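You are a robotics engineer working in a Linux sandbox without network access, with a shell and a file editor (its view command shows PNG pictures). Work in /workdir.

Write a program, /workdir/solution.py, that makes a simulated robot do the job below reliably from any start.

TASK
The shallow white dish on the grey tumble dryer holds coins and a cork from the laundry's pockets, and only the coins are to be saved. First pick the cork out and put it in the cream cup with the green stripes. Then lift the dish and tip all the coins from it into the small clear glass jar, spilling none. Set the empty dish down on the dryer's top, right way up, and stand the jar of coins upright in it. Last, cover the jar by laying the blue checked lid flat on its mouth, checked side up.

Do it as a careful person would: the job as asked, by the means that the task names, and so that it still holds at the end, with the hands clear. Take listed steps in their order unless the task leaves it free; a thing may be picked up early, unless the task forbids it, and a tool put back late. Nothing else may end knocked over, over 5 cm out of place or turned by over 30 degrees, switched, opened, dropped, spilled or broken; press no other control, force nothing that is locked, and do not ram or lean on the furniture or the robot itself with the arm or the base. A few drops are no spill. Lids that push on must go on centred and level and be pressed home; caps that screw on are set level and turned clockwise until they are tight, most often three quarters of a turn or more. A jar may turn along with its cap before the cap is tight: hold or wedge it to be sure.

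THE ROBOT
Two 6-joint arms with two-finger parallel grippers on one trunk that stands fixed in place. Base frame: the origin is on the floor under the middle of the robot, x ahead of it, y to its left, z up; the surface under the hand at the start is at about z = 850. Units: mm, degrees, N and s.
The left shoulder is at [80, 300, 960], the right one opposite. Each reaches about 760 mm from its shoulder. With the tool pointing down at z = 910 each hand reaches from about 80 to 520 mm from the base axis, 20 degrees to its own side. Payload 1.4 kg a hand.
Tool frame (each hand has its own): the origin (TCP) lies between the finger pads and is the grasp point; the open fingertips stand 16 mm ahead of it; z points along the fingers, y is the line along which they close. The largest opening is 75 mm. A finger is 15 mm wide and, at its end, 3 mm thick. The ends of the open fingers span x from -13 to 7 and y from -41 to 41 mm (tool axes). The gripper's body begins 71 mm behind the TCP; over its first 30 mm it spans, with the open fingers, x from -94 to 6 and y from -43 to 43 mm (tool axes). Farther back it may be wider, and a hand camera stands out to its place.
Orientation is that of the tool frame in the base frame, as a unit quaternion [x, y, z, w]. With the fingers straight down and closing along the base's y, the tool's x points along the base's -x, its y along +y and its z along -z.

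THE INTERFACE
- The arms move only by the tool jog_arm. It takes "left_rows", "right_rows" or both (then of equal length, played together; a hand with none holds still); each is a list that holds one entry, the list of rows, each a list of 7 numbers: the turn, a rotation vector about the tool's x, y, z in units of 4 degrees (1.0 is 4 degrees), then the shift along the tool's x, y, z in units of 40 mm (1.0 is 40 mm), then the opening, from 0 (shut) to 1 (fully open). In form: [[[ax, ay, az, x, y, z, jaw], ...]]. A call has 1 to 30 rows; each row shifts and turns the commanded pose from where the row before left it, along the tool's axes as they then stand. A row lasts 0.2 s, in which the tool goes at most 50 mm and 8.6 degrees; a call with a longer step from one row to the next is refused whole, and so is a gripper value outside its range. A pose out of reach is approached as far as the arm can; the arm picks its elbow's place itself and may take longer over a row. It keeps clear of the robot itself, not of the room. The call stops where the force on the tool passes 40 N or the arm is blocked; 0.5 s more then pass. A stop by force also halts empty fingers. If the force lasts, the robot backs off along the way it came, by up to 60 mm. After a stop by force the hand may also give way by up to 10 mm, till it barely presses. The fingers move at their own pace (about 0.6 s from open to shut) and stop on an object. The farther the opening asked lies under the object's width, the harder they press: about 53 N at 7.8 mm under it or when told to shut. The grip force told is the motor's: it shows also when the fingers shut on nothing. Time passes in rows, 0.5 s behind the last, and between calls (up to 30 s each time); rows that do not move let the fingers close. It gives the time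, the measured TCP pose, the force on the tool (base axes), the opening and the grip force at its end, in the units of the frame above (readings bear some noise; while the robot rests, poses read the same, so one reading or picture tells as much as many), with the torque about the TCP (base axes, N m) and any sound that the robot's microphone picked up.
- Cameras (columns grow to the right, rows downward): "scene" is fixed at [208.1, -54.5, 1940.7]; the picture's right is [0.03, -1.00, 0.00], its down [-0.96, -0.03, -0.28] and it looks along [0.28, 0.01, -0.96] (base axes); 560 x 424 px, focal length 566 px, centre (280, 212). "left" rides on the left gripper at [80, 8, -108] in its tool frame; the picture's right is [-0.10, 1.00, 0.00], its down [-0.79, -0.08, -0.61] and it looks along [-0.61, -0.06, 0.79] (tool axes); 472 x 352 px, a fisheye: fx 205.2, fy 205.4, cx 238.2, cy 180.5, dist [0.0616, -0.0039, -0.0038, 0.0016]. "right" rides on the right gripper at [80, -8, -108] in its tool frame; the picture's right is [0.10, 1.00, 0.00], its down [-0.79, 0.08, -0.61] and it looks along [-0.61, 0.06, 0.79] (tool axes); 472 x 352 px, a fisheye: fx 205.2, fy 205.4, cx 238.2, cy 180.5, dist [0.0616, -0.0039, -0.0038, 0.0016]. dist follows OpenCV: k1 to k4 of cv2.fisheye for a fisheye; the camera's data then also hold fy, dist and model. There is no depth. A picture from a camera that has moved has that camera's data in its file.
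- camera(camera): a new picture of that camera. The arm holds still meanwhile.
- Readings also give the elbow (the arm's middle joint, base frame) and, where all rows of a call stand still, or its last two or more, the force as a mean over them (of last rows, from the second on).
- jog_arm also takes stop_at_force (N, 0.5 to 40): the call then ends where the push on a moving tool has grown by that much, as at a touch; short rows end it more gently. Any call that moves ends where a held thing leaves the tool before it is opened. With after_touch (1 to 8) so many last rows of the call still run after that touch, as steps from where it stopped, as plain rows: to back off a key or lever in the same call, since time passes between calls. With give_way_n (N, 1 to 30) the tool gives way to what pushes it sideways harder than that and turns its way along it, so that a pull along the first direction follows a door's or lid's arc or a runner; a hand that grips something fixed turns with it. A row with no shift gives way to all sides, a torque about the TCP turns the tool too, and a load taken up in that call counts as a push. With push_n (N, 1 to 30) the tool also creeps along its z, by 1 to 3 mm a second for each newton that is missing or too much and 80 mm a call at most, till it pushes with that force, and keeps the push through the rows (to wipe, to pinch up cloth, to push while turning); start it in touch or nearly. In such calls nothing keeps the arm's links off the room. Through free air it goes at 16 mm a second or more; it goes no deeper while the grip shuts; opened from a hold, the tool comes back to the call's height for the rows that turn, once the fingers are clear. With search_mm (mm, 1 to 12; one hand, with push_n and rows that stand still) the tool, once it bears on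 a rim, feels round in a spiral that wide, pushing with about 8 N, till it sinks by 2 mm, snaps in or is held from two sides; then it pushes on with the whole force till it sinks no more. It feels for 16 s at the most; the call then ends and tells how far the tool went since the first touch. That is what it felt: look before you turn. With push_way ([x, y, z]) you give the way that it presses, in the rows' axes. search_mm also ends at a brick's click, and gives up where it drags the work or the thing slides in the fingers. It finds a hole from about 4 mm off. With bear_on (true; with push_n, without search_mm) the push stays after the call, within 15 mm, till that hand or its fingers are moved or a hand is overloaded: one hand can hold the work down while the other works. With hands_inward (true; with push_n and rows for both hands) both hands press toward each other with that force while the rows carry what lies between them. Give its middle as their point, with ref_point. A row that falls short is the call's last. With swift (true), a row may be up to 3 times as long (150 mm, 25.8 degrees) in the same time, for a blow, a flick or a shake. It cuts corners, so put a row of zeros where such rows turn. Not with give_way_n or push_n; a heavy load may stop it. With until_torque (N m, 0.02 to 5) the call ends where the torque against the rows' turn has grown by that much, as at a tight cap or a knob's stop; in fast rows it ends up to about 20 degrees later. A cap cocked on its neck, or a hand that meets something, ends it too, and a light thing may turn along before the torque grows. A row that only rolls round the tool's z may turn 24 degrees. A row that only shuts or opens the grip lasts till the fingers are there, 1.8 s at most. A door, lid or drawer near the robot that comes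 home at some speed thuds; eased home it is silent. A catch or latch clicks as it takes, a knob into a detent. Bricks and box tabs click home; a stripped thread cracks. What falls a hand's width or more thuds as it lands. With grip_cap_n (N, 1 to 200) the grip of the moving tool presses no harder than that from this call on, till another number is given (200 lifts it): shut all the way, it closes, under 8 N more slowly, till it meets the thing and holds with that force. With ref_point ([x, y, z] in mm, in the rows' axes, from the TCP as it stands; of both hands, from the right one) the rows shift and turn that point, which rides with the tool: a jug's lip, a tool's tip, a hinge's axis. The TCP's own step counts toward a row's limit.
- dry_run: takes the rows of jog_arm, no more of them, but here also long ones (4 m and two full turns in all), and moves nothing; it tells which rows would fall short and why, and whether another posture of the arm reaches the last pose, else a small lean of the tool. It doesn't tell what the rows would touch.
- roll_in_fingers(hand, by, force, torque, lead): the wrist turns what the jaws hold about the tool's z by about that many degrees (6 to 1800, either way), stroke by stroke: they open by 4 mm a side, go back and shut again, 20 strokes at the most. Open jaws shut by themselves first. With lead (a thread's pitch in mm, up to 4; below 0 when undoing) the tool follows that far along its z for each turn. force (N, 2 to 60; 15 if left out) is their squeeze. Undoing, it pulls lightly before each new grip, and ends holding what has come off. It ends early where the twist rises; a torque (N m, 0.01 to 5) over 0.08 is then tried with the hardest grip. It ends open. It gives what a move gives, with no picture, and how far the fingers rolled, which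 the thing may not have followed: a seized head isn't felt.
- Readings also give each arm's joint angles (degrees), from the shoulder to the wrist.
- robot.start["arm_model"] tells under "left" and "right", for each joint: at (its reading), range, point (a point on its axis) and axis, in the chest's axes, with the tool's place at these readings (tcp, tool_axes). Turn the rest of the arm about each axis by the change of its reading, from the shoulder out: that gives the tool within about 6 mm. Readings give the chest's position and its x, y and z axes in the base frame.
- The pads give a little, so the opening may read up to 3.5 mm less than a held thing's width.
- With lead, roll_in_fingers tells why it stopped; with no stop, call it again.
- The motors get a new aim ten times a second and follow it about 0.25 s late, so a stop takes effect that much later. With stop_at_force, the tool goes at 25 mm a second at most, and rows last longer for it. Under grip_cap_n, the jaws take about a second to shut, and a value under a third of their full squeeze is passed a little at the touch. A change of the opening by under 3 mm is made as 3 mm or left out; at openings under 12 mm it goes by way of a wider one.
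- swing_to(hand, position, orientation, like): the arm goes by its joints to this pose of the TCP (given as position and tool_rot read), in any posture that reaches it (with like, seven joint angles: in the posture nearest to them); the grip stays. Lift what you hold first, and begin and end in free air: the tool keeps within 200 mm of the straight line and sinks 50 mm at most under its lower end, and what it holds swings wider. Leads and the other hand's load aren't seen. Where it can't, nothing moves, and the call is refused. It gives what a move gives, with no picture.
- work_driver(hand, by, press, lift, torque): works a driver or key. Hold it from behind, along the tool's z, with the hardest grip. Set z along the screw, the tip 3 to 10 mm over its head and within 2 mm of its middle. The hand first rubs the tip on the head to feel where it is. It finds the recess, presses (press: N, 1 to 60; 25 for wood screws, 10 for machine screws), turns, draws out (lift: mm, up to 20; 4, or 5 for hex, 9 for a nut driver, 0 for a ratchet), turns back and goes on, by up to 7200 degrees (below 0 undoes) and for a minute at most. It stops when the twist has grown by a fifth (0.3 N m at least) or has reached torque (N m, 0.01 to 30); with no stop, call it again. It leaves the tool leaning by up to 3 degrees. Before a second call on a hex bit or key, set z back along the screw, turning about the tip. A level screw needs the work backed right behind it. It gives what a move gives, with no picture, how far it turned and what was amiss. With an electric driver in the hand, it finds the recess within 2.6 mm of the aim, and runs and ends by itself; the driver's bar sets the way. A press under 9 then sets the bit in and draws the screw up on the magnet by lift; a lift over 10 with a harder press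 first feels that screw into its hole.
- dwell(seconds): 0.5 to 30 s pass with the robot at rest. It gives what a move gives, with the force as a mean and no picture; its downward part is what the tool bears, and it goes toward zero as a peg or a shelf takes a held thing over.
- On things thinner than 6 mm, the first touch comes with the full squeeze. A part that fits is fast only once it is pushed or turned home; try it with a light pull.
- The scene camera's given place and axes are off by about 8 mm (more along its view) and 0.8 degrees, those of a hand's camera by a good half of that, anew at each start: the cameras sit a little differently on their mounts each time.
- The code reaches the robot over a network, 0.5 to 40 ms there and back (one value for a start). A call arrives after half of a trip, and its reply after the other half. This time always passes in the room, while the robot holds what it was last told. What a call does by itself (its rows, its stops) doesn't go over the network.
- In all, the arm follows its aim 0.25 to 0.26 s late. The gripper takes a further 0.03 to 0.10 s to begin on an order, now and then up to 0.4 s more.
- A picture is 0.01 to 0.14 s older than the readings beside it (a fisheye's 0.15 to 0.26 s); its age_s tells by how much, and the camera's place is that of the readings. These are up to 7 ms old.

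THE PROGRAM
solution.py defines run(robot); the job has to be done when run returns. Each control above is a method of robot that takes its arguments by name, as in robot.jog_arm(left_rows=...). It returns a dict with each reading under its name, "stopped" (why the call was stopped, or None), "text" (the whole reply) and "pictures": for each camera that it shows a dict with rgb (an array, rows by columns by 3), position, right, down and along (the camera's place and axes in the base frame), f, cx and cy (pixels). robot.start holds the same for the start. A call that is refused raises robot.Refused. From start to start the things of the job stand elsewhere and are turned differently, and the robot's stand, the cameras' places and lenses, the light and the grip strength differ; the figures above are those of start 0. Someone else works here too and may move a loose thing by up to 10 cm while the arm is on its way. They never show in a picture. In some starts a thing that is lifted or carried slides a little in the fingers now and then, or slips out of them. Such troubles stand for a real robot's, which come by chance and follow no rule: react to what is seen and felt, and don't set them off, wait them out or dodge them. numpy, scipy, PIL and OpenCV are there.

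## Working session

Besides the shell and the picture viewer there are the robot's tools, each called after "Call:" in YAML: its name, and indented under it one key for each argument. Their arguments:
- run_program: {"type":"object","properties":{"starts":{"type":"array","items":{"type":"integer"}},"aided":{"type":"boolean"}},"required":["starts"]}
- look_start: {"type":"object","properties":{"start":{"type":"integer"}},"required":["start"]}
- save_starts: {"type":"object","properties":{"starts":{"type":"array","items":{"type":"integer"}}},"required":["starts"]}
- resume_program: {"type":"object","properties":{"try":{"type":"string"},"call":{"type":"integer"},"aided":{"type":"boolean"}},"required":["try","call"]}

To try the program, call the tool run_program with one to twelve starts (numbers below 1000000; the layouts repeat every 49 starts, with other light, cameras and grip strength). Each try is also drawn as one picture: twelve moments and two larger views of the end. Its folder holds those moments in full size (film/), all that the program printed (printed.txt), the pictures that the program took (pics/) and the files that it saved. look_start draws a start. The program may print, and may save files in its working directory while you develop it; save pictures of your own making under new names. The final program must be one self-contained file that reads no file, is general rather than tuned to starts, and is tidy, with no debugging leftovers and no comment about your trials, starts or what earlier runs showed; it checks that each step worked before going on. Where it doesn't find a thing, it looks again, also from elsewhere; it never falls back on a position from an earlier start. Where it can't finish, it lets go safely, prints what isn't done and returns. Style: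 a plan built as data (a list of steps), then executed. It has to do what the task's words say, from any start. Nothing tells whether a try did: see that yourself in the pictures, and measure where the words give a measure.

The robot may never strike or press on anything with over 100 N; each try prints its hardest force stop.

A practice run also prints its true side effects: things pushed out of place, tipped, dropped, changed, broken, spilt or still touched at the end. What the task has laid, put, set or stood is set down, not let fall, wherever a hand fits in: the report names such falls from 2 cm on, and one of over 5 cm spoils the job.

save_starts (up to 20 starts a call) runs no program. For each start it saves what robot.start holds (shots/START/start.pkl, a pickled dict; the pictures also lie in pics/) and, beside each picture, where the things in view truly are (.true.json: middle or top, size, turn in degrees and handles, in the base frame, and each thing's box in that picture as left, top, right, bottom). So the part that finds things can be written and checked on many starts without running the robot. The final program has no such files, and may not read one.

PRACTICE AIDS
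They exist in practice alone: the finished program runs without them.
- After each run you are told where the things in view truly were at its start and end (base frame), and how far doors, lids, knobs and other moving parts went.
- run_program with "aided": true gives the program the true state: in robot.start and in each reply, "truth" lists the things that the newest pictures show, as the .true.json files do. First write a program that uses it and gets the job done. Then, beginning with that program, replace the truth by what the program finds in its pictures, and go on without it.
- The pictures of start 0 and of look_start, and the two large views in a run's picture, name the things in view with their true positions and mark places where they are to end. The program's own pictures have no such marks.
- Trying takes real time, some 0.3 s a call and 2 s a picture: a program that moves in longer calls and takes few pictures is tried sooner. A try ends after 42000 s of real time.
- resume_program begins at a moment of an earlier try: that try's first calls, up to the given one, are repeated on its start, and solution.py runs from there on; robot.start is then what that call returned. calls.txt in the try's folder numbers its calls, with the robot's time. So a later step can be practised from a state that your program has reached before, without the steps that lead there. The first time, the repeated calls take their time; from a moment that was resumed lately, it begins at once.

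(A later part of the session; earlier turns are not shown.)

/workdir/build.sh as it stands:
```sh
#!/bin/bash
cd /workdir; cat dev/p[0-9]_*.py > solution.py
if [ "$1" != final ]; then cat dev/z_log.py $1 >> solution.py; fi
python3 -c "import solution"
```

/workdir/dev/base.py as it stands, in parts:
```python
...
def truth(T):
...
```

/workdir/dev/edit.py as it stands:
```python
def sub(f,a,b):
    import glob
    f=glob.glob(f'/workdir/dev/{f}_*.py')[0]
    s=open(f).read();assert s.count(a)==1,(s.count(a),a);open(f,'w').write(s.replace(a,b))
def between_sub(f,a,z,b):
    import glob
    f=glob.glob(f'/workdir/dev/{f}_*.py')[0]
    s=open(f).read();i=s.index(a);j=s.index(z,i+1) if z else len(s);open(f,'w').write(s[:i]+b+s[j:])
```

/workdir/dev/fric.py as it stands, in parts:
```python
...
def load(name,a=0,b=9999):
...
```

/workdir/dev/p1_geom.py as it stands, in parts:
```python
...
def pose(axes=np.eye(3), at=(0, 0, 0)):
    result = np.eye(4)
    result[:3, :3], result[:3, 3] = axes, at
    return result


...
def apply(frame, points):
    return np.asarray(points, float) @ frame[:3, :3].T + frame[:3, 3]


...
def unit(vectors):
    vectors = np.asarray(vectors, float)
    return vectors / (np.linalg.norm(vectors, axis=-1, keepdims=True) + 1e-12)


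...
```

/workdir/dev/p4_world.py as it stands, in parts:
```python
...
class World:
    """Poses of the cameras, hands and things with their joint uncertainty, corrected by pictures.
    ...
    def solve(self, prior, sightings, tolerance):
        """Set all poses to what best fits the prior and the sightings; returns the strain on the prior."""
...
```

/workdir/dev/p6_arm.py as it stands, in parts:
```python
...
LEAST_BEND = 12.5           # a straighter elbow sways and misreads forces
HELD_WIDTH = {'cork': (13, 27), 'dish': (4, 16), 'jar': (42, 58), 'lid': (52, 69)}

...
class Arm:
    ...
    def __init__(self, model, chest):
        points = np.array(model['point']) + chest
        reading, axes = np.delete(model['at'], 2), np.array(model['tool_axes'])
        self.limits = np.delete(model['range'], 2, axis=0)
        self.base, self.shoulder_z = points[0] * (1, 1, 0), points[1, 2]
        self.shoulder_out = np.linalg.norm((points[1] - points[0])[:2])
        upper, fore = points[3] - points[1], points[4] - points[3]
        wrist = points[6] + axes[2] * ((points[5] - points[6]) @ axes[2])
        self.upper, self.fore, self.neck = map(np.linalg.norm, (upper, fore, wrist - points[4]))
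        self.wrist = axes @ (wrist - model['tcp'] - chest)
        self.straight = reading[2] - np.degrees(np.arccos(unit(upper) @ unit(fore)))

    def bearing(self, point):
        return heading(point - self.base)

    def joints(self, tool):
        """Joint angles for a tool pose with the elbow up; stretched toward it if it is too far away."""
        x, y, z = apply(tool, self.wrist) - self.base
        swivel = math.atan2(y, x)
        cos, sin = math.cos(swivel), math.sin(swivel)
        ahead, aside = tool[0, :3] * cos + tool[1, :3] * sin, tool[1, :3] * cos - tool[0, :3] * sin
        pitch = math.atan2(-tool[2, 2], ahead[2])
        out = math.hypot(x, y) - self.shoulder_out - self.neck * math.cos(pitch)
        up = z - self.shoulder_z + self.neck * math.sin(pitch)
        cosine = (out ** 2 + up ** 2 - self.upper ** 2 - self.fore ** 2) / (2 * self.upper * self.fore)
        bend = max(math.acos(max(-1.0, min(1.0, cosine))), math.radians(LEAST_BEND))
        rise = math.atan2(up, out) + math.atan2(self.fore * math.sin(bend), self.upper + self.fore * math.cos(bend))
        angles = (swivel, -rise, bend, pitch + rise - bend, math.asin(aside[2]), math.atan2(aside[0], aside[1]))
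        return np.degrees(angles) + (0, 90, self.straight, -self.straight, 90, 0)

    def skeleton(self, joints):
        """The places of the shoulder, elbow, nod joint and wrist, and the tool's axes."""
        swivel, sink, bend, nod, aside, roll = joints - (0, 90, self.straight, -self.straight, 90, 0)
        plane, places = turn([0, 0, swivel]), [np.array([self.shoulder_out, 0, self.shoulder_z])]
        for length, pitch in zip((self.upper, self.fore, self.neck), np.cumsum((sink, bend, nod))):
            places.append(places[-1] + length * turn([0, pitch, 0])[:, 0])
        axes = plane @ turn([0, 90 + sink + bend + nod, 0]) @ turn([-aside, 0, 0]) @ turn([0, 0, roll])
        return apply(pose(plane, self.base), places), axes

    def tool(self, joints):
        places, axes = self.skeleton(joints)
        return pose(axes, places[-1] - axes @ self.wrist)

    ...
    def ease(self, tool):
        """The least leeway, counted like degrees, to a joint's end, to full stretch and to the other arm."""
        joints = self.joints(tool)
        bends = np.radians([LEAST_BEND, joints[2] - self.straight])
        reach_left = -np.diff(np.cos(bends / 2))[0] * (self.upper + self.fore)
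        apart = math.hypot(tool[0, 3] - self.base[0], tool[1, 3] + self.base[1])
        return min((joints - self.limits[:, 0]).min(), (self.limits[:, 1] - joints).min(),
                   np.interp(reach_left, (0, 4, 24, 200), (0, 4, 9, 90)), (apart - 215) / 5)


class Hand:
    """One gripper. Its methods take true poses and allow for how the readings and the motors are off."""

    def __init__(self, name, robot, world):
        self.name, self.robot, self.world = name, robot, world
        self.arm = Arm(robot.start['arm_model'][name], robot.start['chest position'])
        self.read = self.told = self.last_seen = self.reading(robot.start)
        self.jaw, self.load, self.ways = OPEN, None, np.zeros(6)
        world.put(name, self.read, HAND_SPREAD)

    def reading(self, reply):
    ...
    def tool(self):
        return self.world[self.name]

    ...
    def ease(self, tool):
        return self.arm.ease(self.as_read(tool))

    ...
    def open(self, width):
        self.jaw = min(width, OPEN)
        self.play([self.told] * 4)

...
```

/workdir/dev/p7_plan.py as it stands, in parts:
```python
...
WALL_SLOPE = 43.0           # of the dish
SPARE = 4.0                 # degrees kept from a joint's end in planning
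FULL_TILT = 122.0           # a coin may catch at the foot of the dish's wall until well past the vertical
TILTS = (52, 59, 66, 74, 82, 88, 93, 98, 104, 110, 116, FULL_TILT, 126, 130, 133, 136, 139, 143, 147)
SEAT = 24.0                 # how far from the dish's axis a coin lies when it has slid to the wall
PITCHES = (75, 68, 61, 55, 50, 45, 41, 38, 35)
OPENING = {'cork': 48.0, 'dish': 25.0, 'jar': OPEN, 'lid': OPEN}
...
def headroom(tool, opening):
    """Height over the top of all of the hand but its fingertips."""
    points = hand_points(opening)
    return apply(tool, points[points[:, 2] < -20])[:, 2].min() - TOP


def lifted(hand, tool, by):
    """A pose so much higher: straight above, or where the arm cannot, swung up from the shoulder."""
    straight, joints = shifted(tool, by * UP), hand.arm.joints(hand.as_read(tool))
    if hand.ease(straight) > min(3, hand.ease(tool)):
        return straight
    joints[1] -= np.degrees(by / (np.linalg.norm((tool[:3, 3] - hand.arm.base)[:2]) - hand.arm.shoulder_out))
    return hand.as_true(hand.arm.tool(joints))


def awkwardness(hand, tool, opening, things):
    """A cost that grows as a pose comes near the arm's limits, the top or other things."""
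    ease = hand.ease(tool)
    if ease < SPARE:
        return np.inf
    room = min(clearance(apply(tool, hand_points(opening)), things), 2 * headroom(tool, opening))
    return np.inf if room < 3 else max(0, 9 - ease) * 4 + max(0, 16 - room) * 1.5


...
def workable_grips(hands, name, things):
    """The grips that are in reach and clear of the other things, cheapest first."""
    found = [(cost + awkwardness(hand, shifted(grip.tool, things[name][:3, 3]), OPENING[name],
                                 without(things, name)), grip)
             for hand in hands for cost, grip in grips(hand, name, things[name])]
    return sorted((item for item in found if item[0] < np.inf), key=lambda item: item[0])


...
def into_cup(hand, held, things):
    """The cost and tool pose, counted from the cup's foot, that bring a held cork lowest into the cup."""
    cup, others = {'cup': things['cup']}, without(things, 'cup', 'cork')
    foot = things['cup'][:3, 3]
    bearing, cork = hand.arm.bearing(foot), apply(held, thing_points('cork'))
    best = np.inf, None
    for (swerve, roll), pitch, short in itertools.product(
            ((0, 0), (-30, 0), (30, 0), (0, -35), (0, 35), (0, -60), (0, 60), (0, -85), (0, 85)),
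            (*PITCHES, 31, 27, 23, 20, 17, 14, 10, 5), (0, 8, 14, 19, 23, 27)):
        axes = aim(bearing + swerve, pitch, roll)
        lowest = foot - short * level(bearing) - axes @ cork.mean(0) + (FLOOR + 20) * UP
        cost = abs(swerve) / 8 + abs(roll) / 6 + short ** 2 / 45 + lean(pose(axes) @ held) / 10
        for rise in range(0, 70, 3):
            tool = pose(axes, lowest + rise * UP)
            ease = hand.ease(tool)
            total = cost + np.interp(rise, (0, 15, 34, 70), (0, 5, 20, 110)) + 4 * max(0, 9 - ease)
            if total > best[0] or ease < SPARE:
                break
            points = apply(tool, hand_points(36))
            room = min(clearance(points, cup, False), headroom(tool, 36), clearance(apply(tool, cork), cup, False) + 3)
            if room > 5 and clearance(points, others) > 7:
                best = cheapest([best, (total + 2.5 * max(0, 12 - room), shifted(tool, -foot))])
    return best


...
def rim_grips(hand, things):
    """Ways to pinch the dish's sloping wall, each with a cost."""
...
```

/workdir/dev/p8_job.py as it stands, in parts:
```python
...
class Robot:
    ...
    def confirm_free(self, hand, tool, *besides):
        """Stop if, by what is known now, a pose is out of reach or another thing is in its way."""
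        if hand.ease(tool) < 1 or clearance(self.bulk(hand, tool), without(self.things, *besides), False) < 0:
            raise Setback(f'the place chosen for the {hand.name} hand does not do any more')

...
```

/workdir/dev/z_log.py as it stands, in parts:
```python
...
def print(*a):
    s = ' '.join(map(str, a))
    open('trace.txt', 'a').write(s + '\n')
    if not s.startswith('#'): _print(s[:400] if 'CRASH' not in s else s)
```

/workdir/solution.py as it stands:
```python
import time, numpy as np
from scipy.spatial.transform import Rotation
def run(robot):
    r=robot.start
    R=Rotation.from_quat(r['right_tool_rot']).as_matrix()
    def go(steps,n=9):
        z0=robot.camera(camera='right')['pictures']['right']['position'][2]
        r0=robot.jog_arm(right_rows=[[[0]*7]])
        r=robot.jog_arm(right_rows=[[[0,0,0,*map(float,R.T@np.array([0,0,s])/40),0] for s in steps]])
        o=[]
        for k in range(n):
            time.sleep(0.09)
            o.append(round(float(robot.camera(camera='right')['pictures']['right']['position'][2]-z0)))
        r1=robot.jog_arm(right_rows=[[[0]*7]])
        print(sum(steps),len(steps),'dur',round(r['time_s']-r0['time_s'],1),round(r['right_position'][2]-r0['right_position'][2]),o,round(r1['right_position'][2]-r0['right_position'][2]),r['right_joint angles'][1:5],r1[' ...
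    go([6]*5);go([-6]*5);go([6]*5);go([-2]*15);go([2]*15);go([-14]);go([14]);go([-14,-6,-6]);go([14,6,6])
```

```bash
cd /workdir && python3 - <<'EOF'
exec(open('dev/edit.py').read())
between_sub('p6','    def joints(self, tool):','    def skeleton(','''    def solve(self, tool):
        """Joint angles for a tool pose (elbow up, stretched toward it if it is too far), and the reach left."""
        x, y, z = apply(tool, self.wrist) - self.base
        swivel = math.atan2(y, x)
        cos, sin = math.cos(swivel), math.sin(swivel)
        ahead, aside = tool[0, :3] * cos + tool[1, :3] * sin, tool[1, :3] * cos - tool[0, :3] * sin
        pitch = math.atan2(-tool[2, 2], ahead[2])
        out = math.hypot(x, y) - self.shoulder_out - self.neck * math.cos(pitch)
        up = z - self.shoulder_z + self.neck * math.sin(pitch)
        span = min(math.hypot(out, up), self.stretch)
        bend = math.acos(max(-1.0, (span ** 2 - self.upper ** 2 - self.fore ** 2) / (2 * self.upper * self.fore)))
        rise = math.atan2(up, out) + math.atan2(self.fore * math.sin(bend), self.upper + self.fore * math.cos(bend))
        angles = (swivel, -rise, bend, pitch + rise - bend, math.asin(aside[2]), math.atan2(aside[0], aside[1]))
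        return np.degrees(angles) + (0, 90, self.straight, -self.straight, 90, 0), self.stretch - math.hypot(out, up)

    def joints(self, tool):
        return self.solve(tool)[0]

''')
sub('p6',"""unit(upper) @ unit(fore)))
""","""unit(upper) @ unit(fore)))
        self.stretch = (self.upper + self.fore) * math.cos(math.radians(LEAST_BEND / 2))
""")
between_sub('p6','        joints = self.joints(tool)\n        bends','\n\nclass Hand','''        joints, reach_left = self.solve(tool)
        apart = math.hypot(tool[0, 3] - self.base[0], tool[1, 3] + self.base[1])
        return min((joints - self.limits[:, 0]).min(), (self.limits[:, 1] - joints).min(),
                   SPARE + reach_left / (4 if reach_left > 0 else 1), (apart - 215) / 5)
''')
sub('p7',"SPARE = 4.0                 # degrees kept from a joint's end in planning\n","")
sub('p6',"HELD_WIDTH =","SPARE = 3.0                 # degrees kept from a joint's end in planning\nHELD_WIDTH =")
sub('p7','max(0, 9 - ease) * 4 + max','unease(ease) + max')
sub('p7','+ 4 * max(0, 9 - ease)','+ unease(ease)')
sub('p7','def awkwardness(','''def unease(ease):
    return np.interp(ease, (SPARE, SPARE + 1.5, 9), (35, 15, 0))


def awkwardness(''')
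sub('p7','PITCHES = (75, 68, 61, 55, 50, 45, 41, 38, 35)','PITCHES = (75, 68, 61, 55, 50, 45, 41, 38, 35, 32, 29, 26, 23)')
sub('p7','(*PITCHES, 31, 27, 23, 20, 17, 14, 10, 5)','(*PITCHES, 20, 17, 14, 10, 5)')
sub('p7','hand.ease(straight) > min(3, hand.ease(tool))','hand.ease(straight) > min(SPARE + 1.5, hand.ease(tool))')
sub('p8','hand.ease(tool) < 1 or','hand.ease(tool) < -1 or')
EOF
cat > dev/t_lid.py <<'EOF'
exec(open('/workdir/dev/base.py').read())
class Rb: pass
def pit(T): return int(round(np.degrees(np.arcsin(-T[2,2]))))
r=Rb();r.start=pickle.load(open(f'shots/0/start.pkl','rb'));W=World();H=[Hand(h,r,W) for h in HANDS]
for n,z in (('lid',850),('cork',858),('jar',850)):
    o=n
    for d in range(670,770,10):
        g=workable_grips(H[:1],n,{n:pose(at=(60+d,300,z))});o+=f' {d}:'+(f'{g[0][0]:.0f}/p{pit(g[0][1].tool)}' if g else '-')
    print(o)
print([(d,len(list(rim_grips(H[0],{'dish':pose(at=(60+d,300,850))})))) for d in range(700,790,10)])
EOF
python3 dev/t_lid.py
```

```text
lid 670:6/p38 680:13/p38 690:22/p38 700:40/p38 710:- 720:- 730:- 740:- 750:- 760:-
cork 670:6/p35 680:7/p32 690:9/p29 700:12/p29 710:20/p29 720:39/p29 730:- 740:- 750:- 760:-
jar 670:6/p35 680:7/p32 690:7/p29 700:14/p29 710:22/p29 720:41/p26 730:- 740:- 750:- 760:-
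[(700, 6), (710, 6), (720, 4), (730, 4), (740, 4), (750, 4), (760, 0), (770, 0), (780, 0)]
```

```bash
cd /workdir && cat > /tmp/a.py <<'EOF'
exec(open('/workdir/dev/base.py').read())
A=[]
for s in range(30):
    TT=json.load(open(f'shots/{s}/pics/000_scene.true.json'))['things'];T=truth(TT);c=np.array([x for x in TT if 'top' in x][0]['top'][:2])
    A.append(np.int32([*c,*np.concatenate([T[n][:2]-c for n in('dish','jar','lid','cup')]),s]))
A=np.array(A);print(A[np.lexsort(A[:,:2].T)])
EOF
python3 /tmp/a.py
```

```text
[[ 635 -150  -85 -104 -199   39 -206  225  146   39    0]
 [ 585 -100  -27 -170  -75   84 -192  120  235  -54   29]
 [ 585  -50   80 -170  -93    6  107  134  170  -44   28]
 [ 635  -50  103 -170   -8   51   73  252  138   52    2]
 [ 635  -50  -85 -115 -150   19  -28  187   78   10    8]
 [ 635  -50  -85 -111 -189   12 -211  150   83  157   10]
 [ 635  -50 -176 -170 -199  -56 -132  174   88  -51   13]
 [ 635  -50 -182 -170 -201   39 -108  234   57   27   14]
 [ 635  -50  -52 -170 -188   14 -161  128    3  -30   15]
 [ 635  -50 -120 -170 -150   35 -186  257  -14  125   17]
 [ 635  -50 -160 -170 -183  -30  -63  115  -34    3   19]
 [ 635  -50 -153 -170 -217  -23 -139  209  109  -11   21]
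 [ 635  -50  -42 -170 -209  -37 -111  214  181 -100   24]
 [ 635  -50   -4 -170 -187    4  -54  155  119  108   25]
 [ 585    0   95 -170   25   66  133  240  215   79    1]
 [ 585    0  106 -170   33   53  101  231  187  -11    5]
 [ 585    0   82 -170    9   -9   30  246  187    0    9]
 [ 585    0   65 -170    0   12  162  149  134  -13   16]
 [ 585    0  -31 -170  -58  -56  -78  198  123  -73   18]
 [ 585    0    0 -170 -143   83 -136  173   65    0   20]
 [ 585    0    8 -170 -122   53 -128  208  150  -54   22]
 [ 585    0   91 -170  -27  -60   40  155  233 -123   26]
 [ 635    0 -118 -170 -157  -25 -133  118    8  -75    4]
 [ 635    0 -163 -170 -223   40 -162  203  -88   52   11]
 [ 585   50  -14 -170 -147   24  -94  214  157  -54    7]
 [ 635   50 -158 -170 -216   31  -59  192  -55  -19    6]
 [ 585  100    7 -170 -173    7   25  164  194   12    3]
 [ 585  100  108 -170   27   30   47  174  208   13   23]
 [ 585  100   42 -170  -14   44   29  165  223   30   27]
 [ 585  200  -85  -90 -231    7 -147  177  176   82   12]]
```

```bash
cd /workdir && python3 - <<'EOF'
exec(open('dev/edit.py').read())
sub('p7','''        for rise in range(0, 70, 3):
''','''        for rise in range(int(max(0, 7 - headroom(pose(axes, lowest), 36))), 70, 3):
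''')
EOF
./build.sh
```

```text
(no output)
```

Call:
run_program:
  starts: [12,14,15,16,17,18,23]
  aided: true

```text
start 12: the program ran to its end; ended at 280 s after 250 calls; force stops 0; side effects: none; picture: runs/020_start12/film.png
truly, at the start (base frame, mm): cork middle [512.0, 128.0, 878.0], turned -90.0 degrees; rinsed cider cup middle [754.0, 292.0, 879.0], turned 128.0 degrees; trinket dish middle [500.0, 110.0, 862.0], turned -90.0 degrees; yoghurt jar middle [354.0, 207.0, 884.0], turned -171.0 degrees; coin middle [494.0, 96.0, 863.0], turned -170.0 degrees; coin middle [516.0, 94.0, 861.0], turned -51.0 degrees; tumble dryer top top [585.0, 200.0, 850.0], turned -90.0 degrees; spare jam lid middle [438.0, 377.0, 855.0], turned -145.0 degrees; tumble dryer water tank middle [368.0, 388.0, 768.0], slid to 0.0 (shut 0.0, open 200.0); tumble dryer program dial middle [286.0, 205.0, 776.0], turned to 0.0 degrees (shut 0.0, open 315.0); plug middle [829.0, -330.0, 873.0], turned -90.0 degrees
truly, at the end (base frame, mm): cork middle [770.0, 284.0, 874.0], turned -131.0 degrees; rinsed cider cup middle [754.0, 292.0, 879.0], turned 128.0 degrees; trinket dish middle [394.0, 37.0, 862.0], turned -68.0 degrees; yoghurt jar middle [393.0, 37.0, 892.0], turned 169.0 degrees; coin middle [384.0, 41.0, 864.0], turned -9.0 degrees; coin middle [402.0, 33.0, 867.0], turned -33.0 degrees; tumble dryer top top [585.0, 200.0, 850.0], turned -90.0 degrees; spare jam lid middle [393.0, 36.0, 931.0], turned 168.0 degrees; tumble dryer water tank middle [368.0, 388.0, 768.0], slid to 0.0 (shut 0.0, open 200.0); tumble dryer program dial middle [286.0, 205.0, 776.0], turned to 0.0 degrees (shut 0.0, open 315.0); guest towel middle [570.0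, 850.0, 861.0], its own corners [[354.0, 976.0, 853.0], [355.0, 968.0, 859.0], [352.0, 963.0, 864.0], [370.0, 970.0, 870.0]], 26% lying open
truly, parts that move: tumble dryer water tank slides from 0 (shut) to 200 (open) mm: 0 at the start, 0 to 0 on the way, 0 at the end; tumble dryer program dial turns from 0 (shut) to 315 (open) degrees: 0 at the start, 0 to 0 on the way, 0 at the end; tumble dryer start button slides from 0 (shut) to 2 (open) mm: -0 at the start, -0 to -0 on the way, -0 at the end; tumble dryer power button slides from 0 (shut) to 2 (open) mm: -0 at the start, -0 to -0 on the way, -0 at the end; washing machine start button slides from 0 (shut) to 2 (open) mm: -0 at the start, -0 to -0 on the way, -0 at the end; washing machine program dial turns from 0 (shut) to 315 (open) degrees: 0 at the start, 0 to 0 on the way, 0 at the end
All steps are done.

start 14: the program ran to its end; ended at 280 s after 255 calls; force stops 0; side effects: none; picture: runs/020_start14/film.png
truly, at the start (base frame, mm): cork middle [465.0, -202.0, 878.0], turned -90.0 degrees; rinsed cider cup middle [681.0, -24.0, 879.0], turned -172.0 degrees; trinket dish middle [453.0, -220.0, 862.0], turned -90.0 degrees; yoghurt jar middle [434.0, -11.0, 884.0], turned -139.0 degrees; coin middle [447.0, -234.0, 863.0], turned -170.0 degrees; coin middle [469.0, -236.0, 861.0], turned -51.0 degrees; tumble dryer top top [635.0, -50.0, 850.0], turned -90.0 degrees; spare jam lid middle [527.0, 184.0, 855.0], turned 140.0 degrees; tumble dryer start button middle [344.0, -305.0, 760.0], slid to -0.0 (shut 0.0, open 2.0); washing machine start button middle [354.0, 345.0, 760.0], slid to -0.0 (shut 0.0, open 2.0); tumble dryer power button middle [344.0,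 -200.0, 760.0], slid to -0.0 (shut 0.0, open 2.0); washing machine power button middle [354.0, 450.0, 760.0], slid to -0.0 (shut 0.0, open 2.0); tumble dryer water tank middle [418.0, 138.0, 768.0], slid to 0.0 (shut 0.0, open 200.0); tumble dryer program dial middle [336.0, -45.0, 776.0], turned to 0.0 degrees (shut 0.0, open 315.0); washing machine program dial middle [346.0, 605.0, 776.0], turned to 0.0 degrees (shut 0.0, open 315.0); guest towel middle [620.0, 600.0, 861.0], its own corners [[404.0, 726.0, 853.0], [405.0, 718.0, 859.0], [402.0, 713.0, 864.0], [420.0, 720.0, 870.0]], 26% lying open
truly, at the end (base frame, mm): cork middle [680.0, -22.0, 874.0], turned -92.0 degrees; rinsed cider cup middle [681.0, -24.0, 879.0], turned -172.0 degrees; trinket dish middle [546.0, 56.0, 862.0], turned -43.0 degrees; yoghurt jar middle [546.0, 56.0, 892.0], turned -127.0 degrees; coin middle [555.0, 53.0, 863.0], turned 16.0 degrees; coin middle [537.0, 51.0, 866.0], turned -2.0 degrees; coin middle [544.0, 65.0, 865.0], turned -71.0 degrees; tumble dryer top top [635.0, -50.0, 850.0], turned -90.0 degrees; spare jam lid middle [543.0, 56.0, 931.0], turned 127.0 degrees; tumble dryer start button middle [344.0, -305.0, 760.0], slid to -0.0 (shut 0.0, open 2.0); tumble dryer water tank middle [418.0, 138.0, 768.0], slid to 0.0 (shut 0.0, open 200.0)
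truly, parts that move: tumble dryer start button slides from 0 (shut) to 2 (open) mm: -0 at the start, -0 to -0 on the way, -0 at the end; washing machine start button slides from 0 (shut) to 2 (open) mm: -0 at the start, -0 to -0 on the way, -0 at the end; tumble dryer power button slides from 0 (shut) to 2 (open) mm: -0 at the start, -0 to -0 on the way, -0 at the end; washing machine power button slides from 0 (shut) to 2 (open) mm: -0 at the start, -0 to -0 on the way, -0 at the end; tumble dryer water tank slides from 0 (shut) to 200 (open) mm: 0 at the start, 0 to 0 on the way, 0 at the end; tumble dryer program dial turns from 0 (shut) to 315 (open) degrees: 0 at the start, 0 to 0 on the way, 0 at the end; washing machine program dial turns from 0 (shut) to 315 (open) degrees: 0 at the start, 0 to 0 on the way, 0 at the end; washing machine soap drawer slides from 0 (shut) to 200 (open) mm: 0 at the start, 0 to 0 on the way, 0 at the end
All steps are done.

start 15: the program ran to its end; ended at 280 s after 256 calls; force stops 0; side effects: none; picture: runs/020_start15/film.png
truly, at the start (base frame, mm): cork middle [595.0, -202.0, 878.0], turned -90.0 degrees; rinsed cider cup middle [633.0, -70.0, 879.0], turned 116.0 degrees; trinket dish middle [583.0, -220.0, 862.0], turned -90.0 degrees; yoghurt jar middle [447.0, -36.0, 884.0], turned 119.0 degrees; coin middle [577.0, -234.0, 863.0], turned -170.0 degrees; coin middle [599.0, -236.0, 861.0], turned -51.0 degrees; tumble dryer top top [635.0, -50.0, 850.0], turned -90.0 degrees; spare jam lid middle [474.0, 78.0, 855.0], turned -92.0 degrees; tumble dryer start button middle [344.0, -305.0, 760.0], slid to -0.0 (shut 0.0, open 2.0); washing machine start button middle [354.0, 345.0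, 760.0], slid to -0.0 (shut 0.0, open 2.0); tumble dryer power button middle [344.0, -200.0, 760.0], slid to -0.0 (shut 0.0, open 2.0); tumble dryer water tank middle [418.0, 138.0, 768.0], slid to 0.0 (shut 0.0, open 200.0); washing machine power button middle [354.0, 450.0, 760.0], slid to -0.0 (shut 0.0, open 2.0); tumble dryer program dial middle [336.0, -45.0, 776.0], turned to 0.0 degrees (shut 0.0, open 315.0); washing machine program dial middle [346.0, 605.0, 776.0], turned to 0.0 degrees (shut 0.0, open 315.0); guest towel middle [620.0, 600.0, 861.0], its own corners [[404.0, 726.0, 853.0], [405.0, 718.0, 859.0], [402.0, 713.0, 864.0], [420.0, 720.0, 870.0]], 26% lying open
truly, at the end (base frame, mm): cork middle [643.0, -79.0, 874.0], turned -119.0 degrees; rinsed cider cup middle [633.0, -70.0, 879.0], turned 116.0 degrees; trinket dish middle [447.0, -189.0, 862.0], turned -85.0 degrees; yoghurt jar middle [447.0, -191.0, 892.0], turned 100.0 degrees; coin middle [448.0, -181.0, 863.0], turned -94.0 degrees; tumble dryer top top [635.0, -50.0, 850.0], turned -90.0 degrees; spare jam lid middle [442.0, -193.0, 931.0], turned -117.0 degrees; washing machine program dial middle [346.0, 605.0, 776.0], turned to 0.0 degrees (shut 0.0, open 315.0); washing machine power button middle [354.0, 450.0, 760.0], slid to -0.0 (shut 0.0, open 2.0); washing machine start button middle [354.0, 345.0, 760.0], slid to -0.0 (shut 0.0, open 2.0); tumble dryer start button middle [344.0, -305.0, 760.0], slid to -0.0 (shut 0.0, open 2.0); guest towel middle [620.0, 600.0, 861.0], its own corners [[404.0, 726.0, 853.0], [405.0, 718.0, 859.0], [402.0, 713.0, 864.0], [420.0, 720.0, 870.0]], 26% lying open; washing machine soap drawer middle [437.0, 786.0, 770.0], slid to 0.0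 (shut 0.0, open 200.0); tumble dryer power button middle [344.0, -200.0, 760.0], slid to -0.0 (shut 0.0, open 2.0)
truly, parts that move: tumble dryer start button slides from 0 (shut) to 2 (open) mm: -0 at the start, -0 to -0 on the way, -0 at the end; washing machine start button slides from 0 (shut) to 2 (open) mm: -0 at the start, -0 to -0 on the way, -0 at the end; tumble dryer power button slides from 0 (shut) to 2 (open) mm: -0 at the start, -0 to -0 on the way, -0 at the end; tumble dryer water tank slides from 0 (shut) to 200 (open) mm: 0 at the start, 0 to 0 on the way, 0 at the end; washing machine power button slides from 0 (shut) to 2 (open) mm: -0 at the start, -0 to -0 on the way, -0 at the end; tumble dryer program dial turns from 0 (shut) to 315 (open) degrees: 0 at the start, 0 to 0 on the way, 0 at the end; washing machine program dial turns from 0 (shut) to 315 (open) degrees: 0 at the start, 0 to 0 on the way, 0 at the end; washing machine soap drawer slides from 0 (shut) to 200 (open) mm: 0 at the start, 0 to 0 on the way, 0 at the end
  !! setback #214 stack>take>pick_up: ('the lid is not where it was',)
Setback: the lid is not where it was.
All steps are done.

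start 16: the program ran to its end; ended at 313 s after 279 calls; force stops 0; side effects: none; picture: runs/020_start16/film.png
truly, at the start (base frame, mm): cork middle [662.0, -152.0, 878.0], turned -90.0 degrees; rinsed cider cup middle [731.0, -14.0, 879.0], turned -3.0 degrees; trinket dish middle [650.0, -170.0, 862.0], turned -90.0 degrees; yoghurt jar middle [585.0, 12.0, 884.0], turned 73.0 degrees; coin middle [644.0, -184.0, 863.0], turned -170.0 degrees; coin middle [666.0, -186.0, 861.0], turned -51.0 degrees; tumble dryer top top [585.0, 0.0, 850.0], turned -90.0 degrees; spare jam lid middle [747.0, 149.0, 855.0], turned 81.0 degrees; tumble dryer water tank middle [368.0, 188.0, 768.0], slid to 0.0 (shut 0.0, open 200.0); tumble dryer program dial middle [286.0, 5.0, 776.0], turned to 0.0 degrees (shut 0.0, open 315.0); washing machine program dial middle [296.0, 655.0, 776.0], turned to 0.0 degrees (shut 0.0, open 315.0); guest towel middle [570.0, 650.0, 861.0], its own corners [[354.0, 776.0, 853.0], [355.0, 768.0, 859.0], [352.0, 763.0, 864.0], [370.0, 770.0, 870.0]], 26% lying open
truly, at the end (base frame, mm): cork middle [725.0, -11.0, 874.0], turned -130.0 degrees; rinsed cider cup middle [731.0, -14.0, 879.0], turned -3.0 degrees; trinket dish middle [469.0, 112.0, 862.0], turned -59.0 degrees; yoghurt jar middle [469.0, 110.0, 892.0], turned 78.0 degrees; coin middle [478.0, 105.0, 863.0], turned -45.0 degrees; coin middle [473.0, 104.0, 867.0], turned -45.0 degrees; coin middle [468.0, 108.0, 865.0], turned 19.0 degrees; tumble dryer top top [585.0, 0.0, 850.0], turned -90.0 degrees; spare jam lid middle [469.0, 110.0, 931.0], turned 81.0 degrees; guest towel middle [570.0, 650.0, 861.0], its own corners [[354.0, 776.0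, 853.0], [355.0, 768.0, 859.0], [352.0, 763.0, 864.0], [370.0, 770.0, 870.0]], 26% lying open; tumble dryer water tank middle [368.0, 188.0, 768.0], slid to 0.0 (shut 0.0, open 200.0)
truly, parts that move: tumble dryer water tank slides from 0 (shut) to 200 (open) mm: 0 at the start, 0 to 0 on the way, 0 at the end; tumble dryer program dial turns from 0 (shut) to 315 (open) degrees: 0 at the start, 0 to 0 on the way, 0 at the end; washing machine program dial turns from 0 (shut) to 315 (open) degrees: 0 at the start, 0 to 0 on the way, 0 at the end; washing machine start button slides from 0 (shut) to 2 (open) mm: -0 at the start, -0 to -0 on the way, -0 at the end; washing machine power button slides from 0 (shut) to 2 (open) mm: -0 at the start, -0 to -0 on the way, -0 at the end; tumble dryer start button slides from 0 (shut) to 2 (open) mm: -0 at the start, -0 to -0 on the way, -0 at the end; tumble dryer power button slides from 0 (shut) to 2 (open) mm: -0 at the start, -0 to -0 on the way, -0 at the end
All steps are done.

start 17: the program ran to its end; ended at 303 s after 265 calls; force stops 0; side effects: none; picture: runs/020_start17/film.png
truly, at the start (base frame, mm): cork middle [527.0, -202.0, 878.0], turned -90.0 degrees; rinsed cider cup middle [632.0, 74.0, 879.0], turned -9.0 degrees; trinket dish middle [515.0, -220.0, 862.0], turned -90.0 degrees; yoghurt jar middle [485.0, -15.0, 884.0], turned -21.0 degrees; coin middle [509.0, -234.0, 863.0], turned -170.0 degrees; coin middle [531.0, -236.0, 861.0], turned -51.0 degrees; coin middle [509.0, -235.0, 860.0], turned -90.0 degrees; tumble dryer top top [635.0, -50.0, 850.0], turned -90.0 degrees; spare jam lid middle [449.0, 207.0, 855.0], turned -125.0 degrees; tumble dryer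 start button middle [344.0, -305.0, 760.0], slid to -0.0 (shut 0.0, open 2.0); washing machine start button middle [354.0, 345.0, 760.0], slid to -0.0 (shut 0.0, open 2.0); tumble dryer power button middle [344.0, -200.0, 760.0], slid to -0.0 (shut 0.0, open 2.0); tumble dryer water tank middle [418.0, 138.0, 768.0], slid to 0.0 (shut 0.0, open 200.0); washing machine power button middle [354.0, 450.0, 760.0], slid to -0.0 (shut 0.0, open 2.0); tumble dryer program dial middle [336.0, -45.0, 776.0], turned to 0.0 degrees (shut 0.0, open 315.0); washing machine program dial middle [346.0, 605.0, 776.0], turned to 0.0 degrees (shut 0.0, open 315.0)
truly, at the end (base frame, mm): cork middle [617.0, 79.0, 874.0], turned -64.0 degrees; rinsed cider cup middle [632.0, 74.0, 879.0], turned -9.0 degrees; trinket dish middle [448.0, -159.0, 862.0], turned -88.0 degrees; yoghurt jar middle [449.0, -160.0, 892.0], turned -35.0 degrees; coin middle [446.0, -150.0, 863.0], turned 27.0 degrees; coin middle [446.0, -151.0, 865.0], turned -88.0 degrees; coin middle [456.0, -170.0, 871.0], turned -174.0 degrees; tumble dryer top top [635.0, -50.0, 850.0], turned -90.0 degrees; spare jam lid middle [446.0, -156.0, 931.0], turned -159.0 degrees; tumble dryer start button middle [344.0, -305.0, 760.0], slid to -0.0 (shut 0.0, open 2.0); guest towel middle [620.0, 600.0, 861.0], its own corners [[404.0, 726.0, 853.0], [405.0, 718.0, 859.0], [402.0, 713.0, 864.0], [420.0, 720.0, 870.0]], 26% lying open; tumble dryer power button middle [344.0, -200.0, 760.0], slid to -0.0 (shut 0.0, open 2.0); tumble dryer water tank middle [418.0, 138.0, 768.0], slid to 0.0 (shut 0.0, open 200.0)
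truly, parts that move: tumble dryer start button slides from 0 (shut) to 2 (open) mm: -0 at the start, -0 to -0 on the way, -0 at the end; washing machine start button slides from 0 (shut) to 2 (open) mm: -0 at the start, -0 to -0 on the way, -0 at the end; tumble dryer power button slides from 0 (shut) to 2 (open) mm: -0 at the start, -0 to -0 on the way, -0 at the end; tumble dryer water tank slides from 0 (shut) to 200 (open) mm: 0 at the start, 0 to 0 on the way, 0 at the end; washing machine power button slides from 0 (shut) to 2 (open) mm: -0 at the start, -0 to -0 on the way, -0 at the end; tumble dryer program dial turns from 0 (shut) to 315 (open) degrees: 0 at the start, 0 to 0 on the way, 0 at the end; washing machine program dial turns from 0 (shut) to 315 (open) degrees: 0 at the start, 0 to 0 on the way, 0 at the end; washing machine soap drawer slides from 0 (shut) to 200 (open) mm: 0 at the start, 0 to 0 on the way, 0 at the end
All steps are done.

start 18: the program ran to its end; ended at 289 s after 262 calls; force stops 0; side effects: none; picture: runs/020_start18/film.png
truly, at the start (base frame, mm): cork middle [566.0, -152.0, 878.0], turned -90.0 degrees; rinsed cider cup middle [700.0, -82.0, 879.0], turned -132.0 degrees; trinket dish middle [554.0, -170.0, 862.0], turned -90.0 degrees; yoghurt jar middle [527.0, -56.0, 884.0], turned -19.0 degrees; coin middle [548.0, -184.0, 863.0], turned -170.0 degrees; coin middle [570.0, -186.0, 861.0], turned -51.0 degrees; tumble dryer top top [585.0, 0.0, 850.0], turned -90.0 degrees; spare jam lid middle [507.0, 198.0, 855.0], turned 162.0 degrees; tumble dryer water tank middle [368.0, 188.0, 768.0], slid to 0.0 (shut 0.0, open 200.0); tumble dryer program dial middle [286.0, 5.0, 776.0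], turned to 0.0 degrees (shut 0.0, open 315.0); washing machine program dial middle [296.0, 655.0, 776.0], turned to 0.0 degrees (shut 0.0, open 315.0); guest towel middle [570.0, 650.0, 861.0], its own corners [[354.0, 776.0, 853.0], [355.0, 768.0, 859.0], [352.0, 763.0, 864.0], [370.0, 770.0, 870.0]], 26% lying open
truly, at the end (base frame, mm): cork middle [717.0, -71.0, 874.0], turned -140.0 degrees; rinsed cider cup middle [700.0, -82.0, 879.0], turned -132.0 degrees; trinket dish middle [416.0, 66.0, 862.0], turned -38.0 degrees; yoghurt jar middle [415.0, 63.0, 892.0], turned -1.0 degrees; coin middle [416.0, 69.0, 863.0], turned -176.0 degrees; coin middle [423.0, 56.0, 866.0], turned -35.0 degrees; coin middle [406.0, 58.0, 865.0], turned 122.0 degrees; tumble dryer top top [585.0, 0.0, 850.0], turned -90.0 degrees; spare jam lid middle [415.0, 64.0, 931.0], turned 141.0 degrees; tumble dryer water tank middle [368.0, 188.0, 768.0], slid to 0.0 (shut 0.0, open 200.0)
truly, parts that move: tumble dryer water tank slides from 0 (shut) to 200 (open) mm: 0 at the start, 0 to 0 on the way, 0 at the end; tumble dryer program dial turns from 0 (shut) to 315 (open) degrees: 0 at the start, 0 to 0 on the way, 0 at the end; washing machine program dial turns from 0 (shut) to 315 (open) degrees: 0 at the start, 0 to 0 on the way, 0 at the end; tumble dryer power button slides from 0 (shut) to 2 (open) mm: -0 at the start, -0 to -0 on the way, -0 at the end; washing machine start button slides from 0 (shut) to 2 (open) mm: -0 at the start, -0 to -0 on the way, -0 at the end; washing machine power button slides from 0 (shut) to 2 (open) mm: -0 at the start, -0 to -0 on the way, -0 at the end; tumble dryer start button slides from 0 (shut) to 2 (open) mm: -0 at the start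, -0 to -0 on the way, -0 at the end; washing machine soap drawer slides from 0 (shut) to 200 (open) mm: 0 at the start, 0 to 0 on the way, 0 at the end
All steps are done.

start 23: the program ran to its end; ended at 140 s after 90 calls; force stops 0; side effects: none; picture: runs/020_start23/film.png
truly, at the start (base frame, mm): cork middle [705.0, -52.0, 878.0], turned -90.0 degrees; rinsed cider cup middle [784.0, 106.0, 879.0], turned -144.0 degrees; trinket dish middle [693.0, -70.0, 862.0], turned -90.0 degrees; yoghurt jar middle [612.0, 130.0, 884.0], turned 39.0 degrees; coin middle [687.0, -84.0, 863.0], turned -170.0 degrees; coin middle [709.0, -86.0, 861.0], turned -51.0 degrees; tumble dryer top top [585.0, 100.0, 850.0], turned -90.0 degrees; spare jam lid middle [632.0, 274.0, 855.0], turned 153.0 degrees; tumble dryer water tank middle [368.0, 288.0, 768.0], slid to 0.0 (shut 0.0, open 200.0); tumble dryer start button middle [294.0, -155.0, 760.0], slid to -0.0 (shut 0.0, open 2.0); tumble dryer program dial middle [286.0, 105.0, 776.0], turned to 0.0 degrees (shut 0.0, open 315.0)
truly, at the end (base frame, mm): cork middle [705.0, -47.0, 878.0], turned -110.0 degrees; rinsed cider cup middle [784.0, 106.0, 879.0], turned -144.0 degrees; trinket dish middle [692.0, -68.0, 862.0], turned -91.0 degrees; yoghurt jar middle [612.0, 130.0, 884.0], turned 39.0 degrees; coin middle [682.0, -83.0, 862.0], turned -170.0 degrees; coin middle [708.0, -84.0, 859.0], turned -50.0 degrees; tumble dryer top top [585.0, 100.0, 850.0], turned -90.0 degrees; spare jam lid middle [632.0, 274.0, 855.0], turned 153.0 degrees; washing machine start button middle [304.0, 495.0, 760.0], slid to -0.0 (shut 0.0, open 2.0); washing machine power button middle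 [304.0, 600.0, 760.0], slid to -0.0 (shut 0.0, open 2.0); tumble dryer water tank middle [368.0, 288.0, 768.0], slid to 0.0 (shut 0.0, open 200.0); guest towel middle [570.0, 750.0, 861.0], its own corners [[354.0, 876.0, 853.0], [355.0, 868.0, 859.0], [352.0, 863.0, 864.0], [370.0, 870.0, 870.0]], 26% lying open; tumble dryer program dial middle [286.0, 105.0, 776.0], turned to 0.0 degrees (shut 0.0, open 315.0)
truly, parts that move: tumble dryer water tank slides from 0 (shut) to 200 (open) mm: 0 at the start, 0 to 0 on the way, 0 at the end; tumble dryer start button slides from 0 (shut) to 2 (open) mm: -0 at the start, -0 to -0 on the way, -0 at the end; tumble dryer program dial turns from 0 (shut) to 315 (open) degrees: 0 at the start, 0 to 0 on the way, 0 at the end; tumble dryer power button slides from 0 (shut) to 2 (open) mm: -0 at the start, -0 to -0 on the way, -0 at the end; washing machine start button slides from 0 (shut) to 2 (open) mm: -0 at the start, -0 to -0 on the way, -0 at the end; washing machine power button slides from 0 (shut) to 2 (open) mm: -0 at the start, -0 to -0 on the way, -0 at the end
  !! setback #60 move_cork>take>pick_up: ('the fingers missed the cork',)
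Setback: the fingers missed the cork.
  !! #63 recover>move ['stopped in row 10 (right hand): the arm was blocked (hand on something outside); the commanded pose is now the measured one']
  !! setback #63 recover>move: ('stopped in row 10 (right hand): the arm was blocked (hand on something outside); the commanded pose is now the measured one',)
Setback: stopped in row 10 (right hand): the arm was blocked (hand on something outside); the commanded pose is now the measured one.
  !! setback #69 move_cork>take: ('no hand can bring the cork to its place',)
Setback: no hand can bring the cork to its place.
  !! setback #74 move_cork>take: ('no hand can bring the cork to its place',)
Setback: no hand can bring the cork to its place.
  !! setback #79 move_cork>take: ('no hand can bring the cork to its place',)
Setback: no hand can bring the cork to its place.
  !! setback #84 move_cork>take: ('no hand can bring the cork to its place',)
Setback: no hand can bring the cork to its place.
Not done: put the cork in the cup; tip the coins into the jar; set the empty dish down; stand the jar in the dish; lay the lid on the jar.
```

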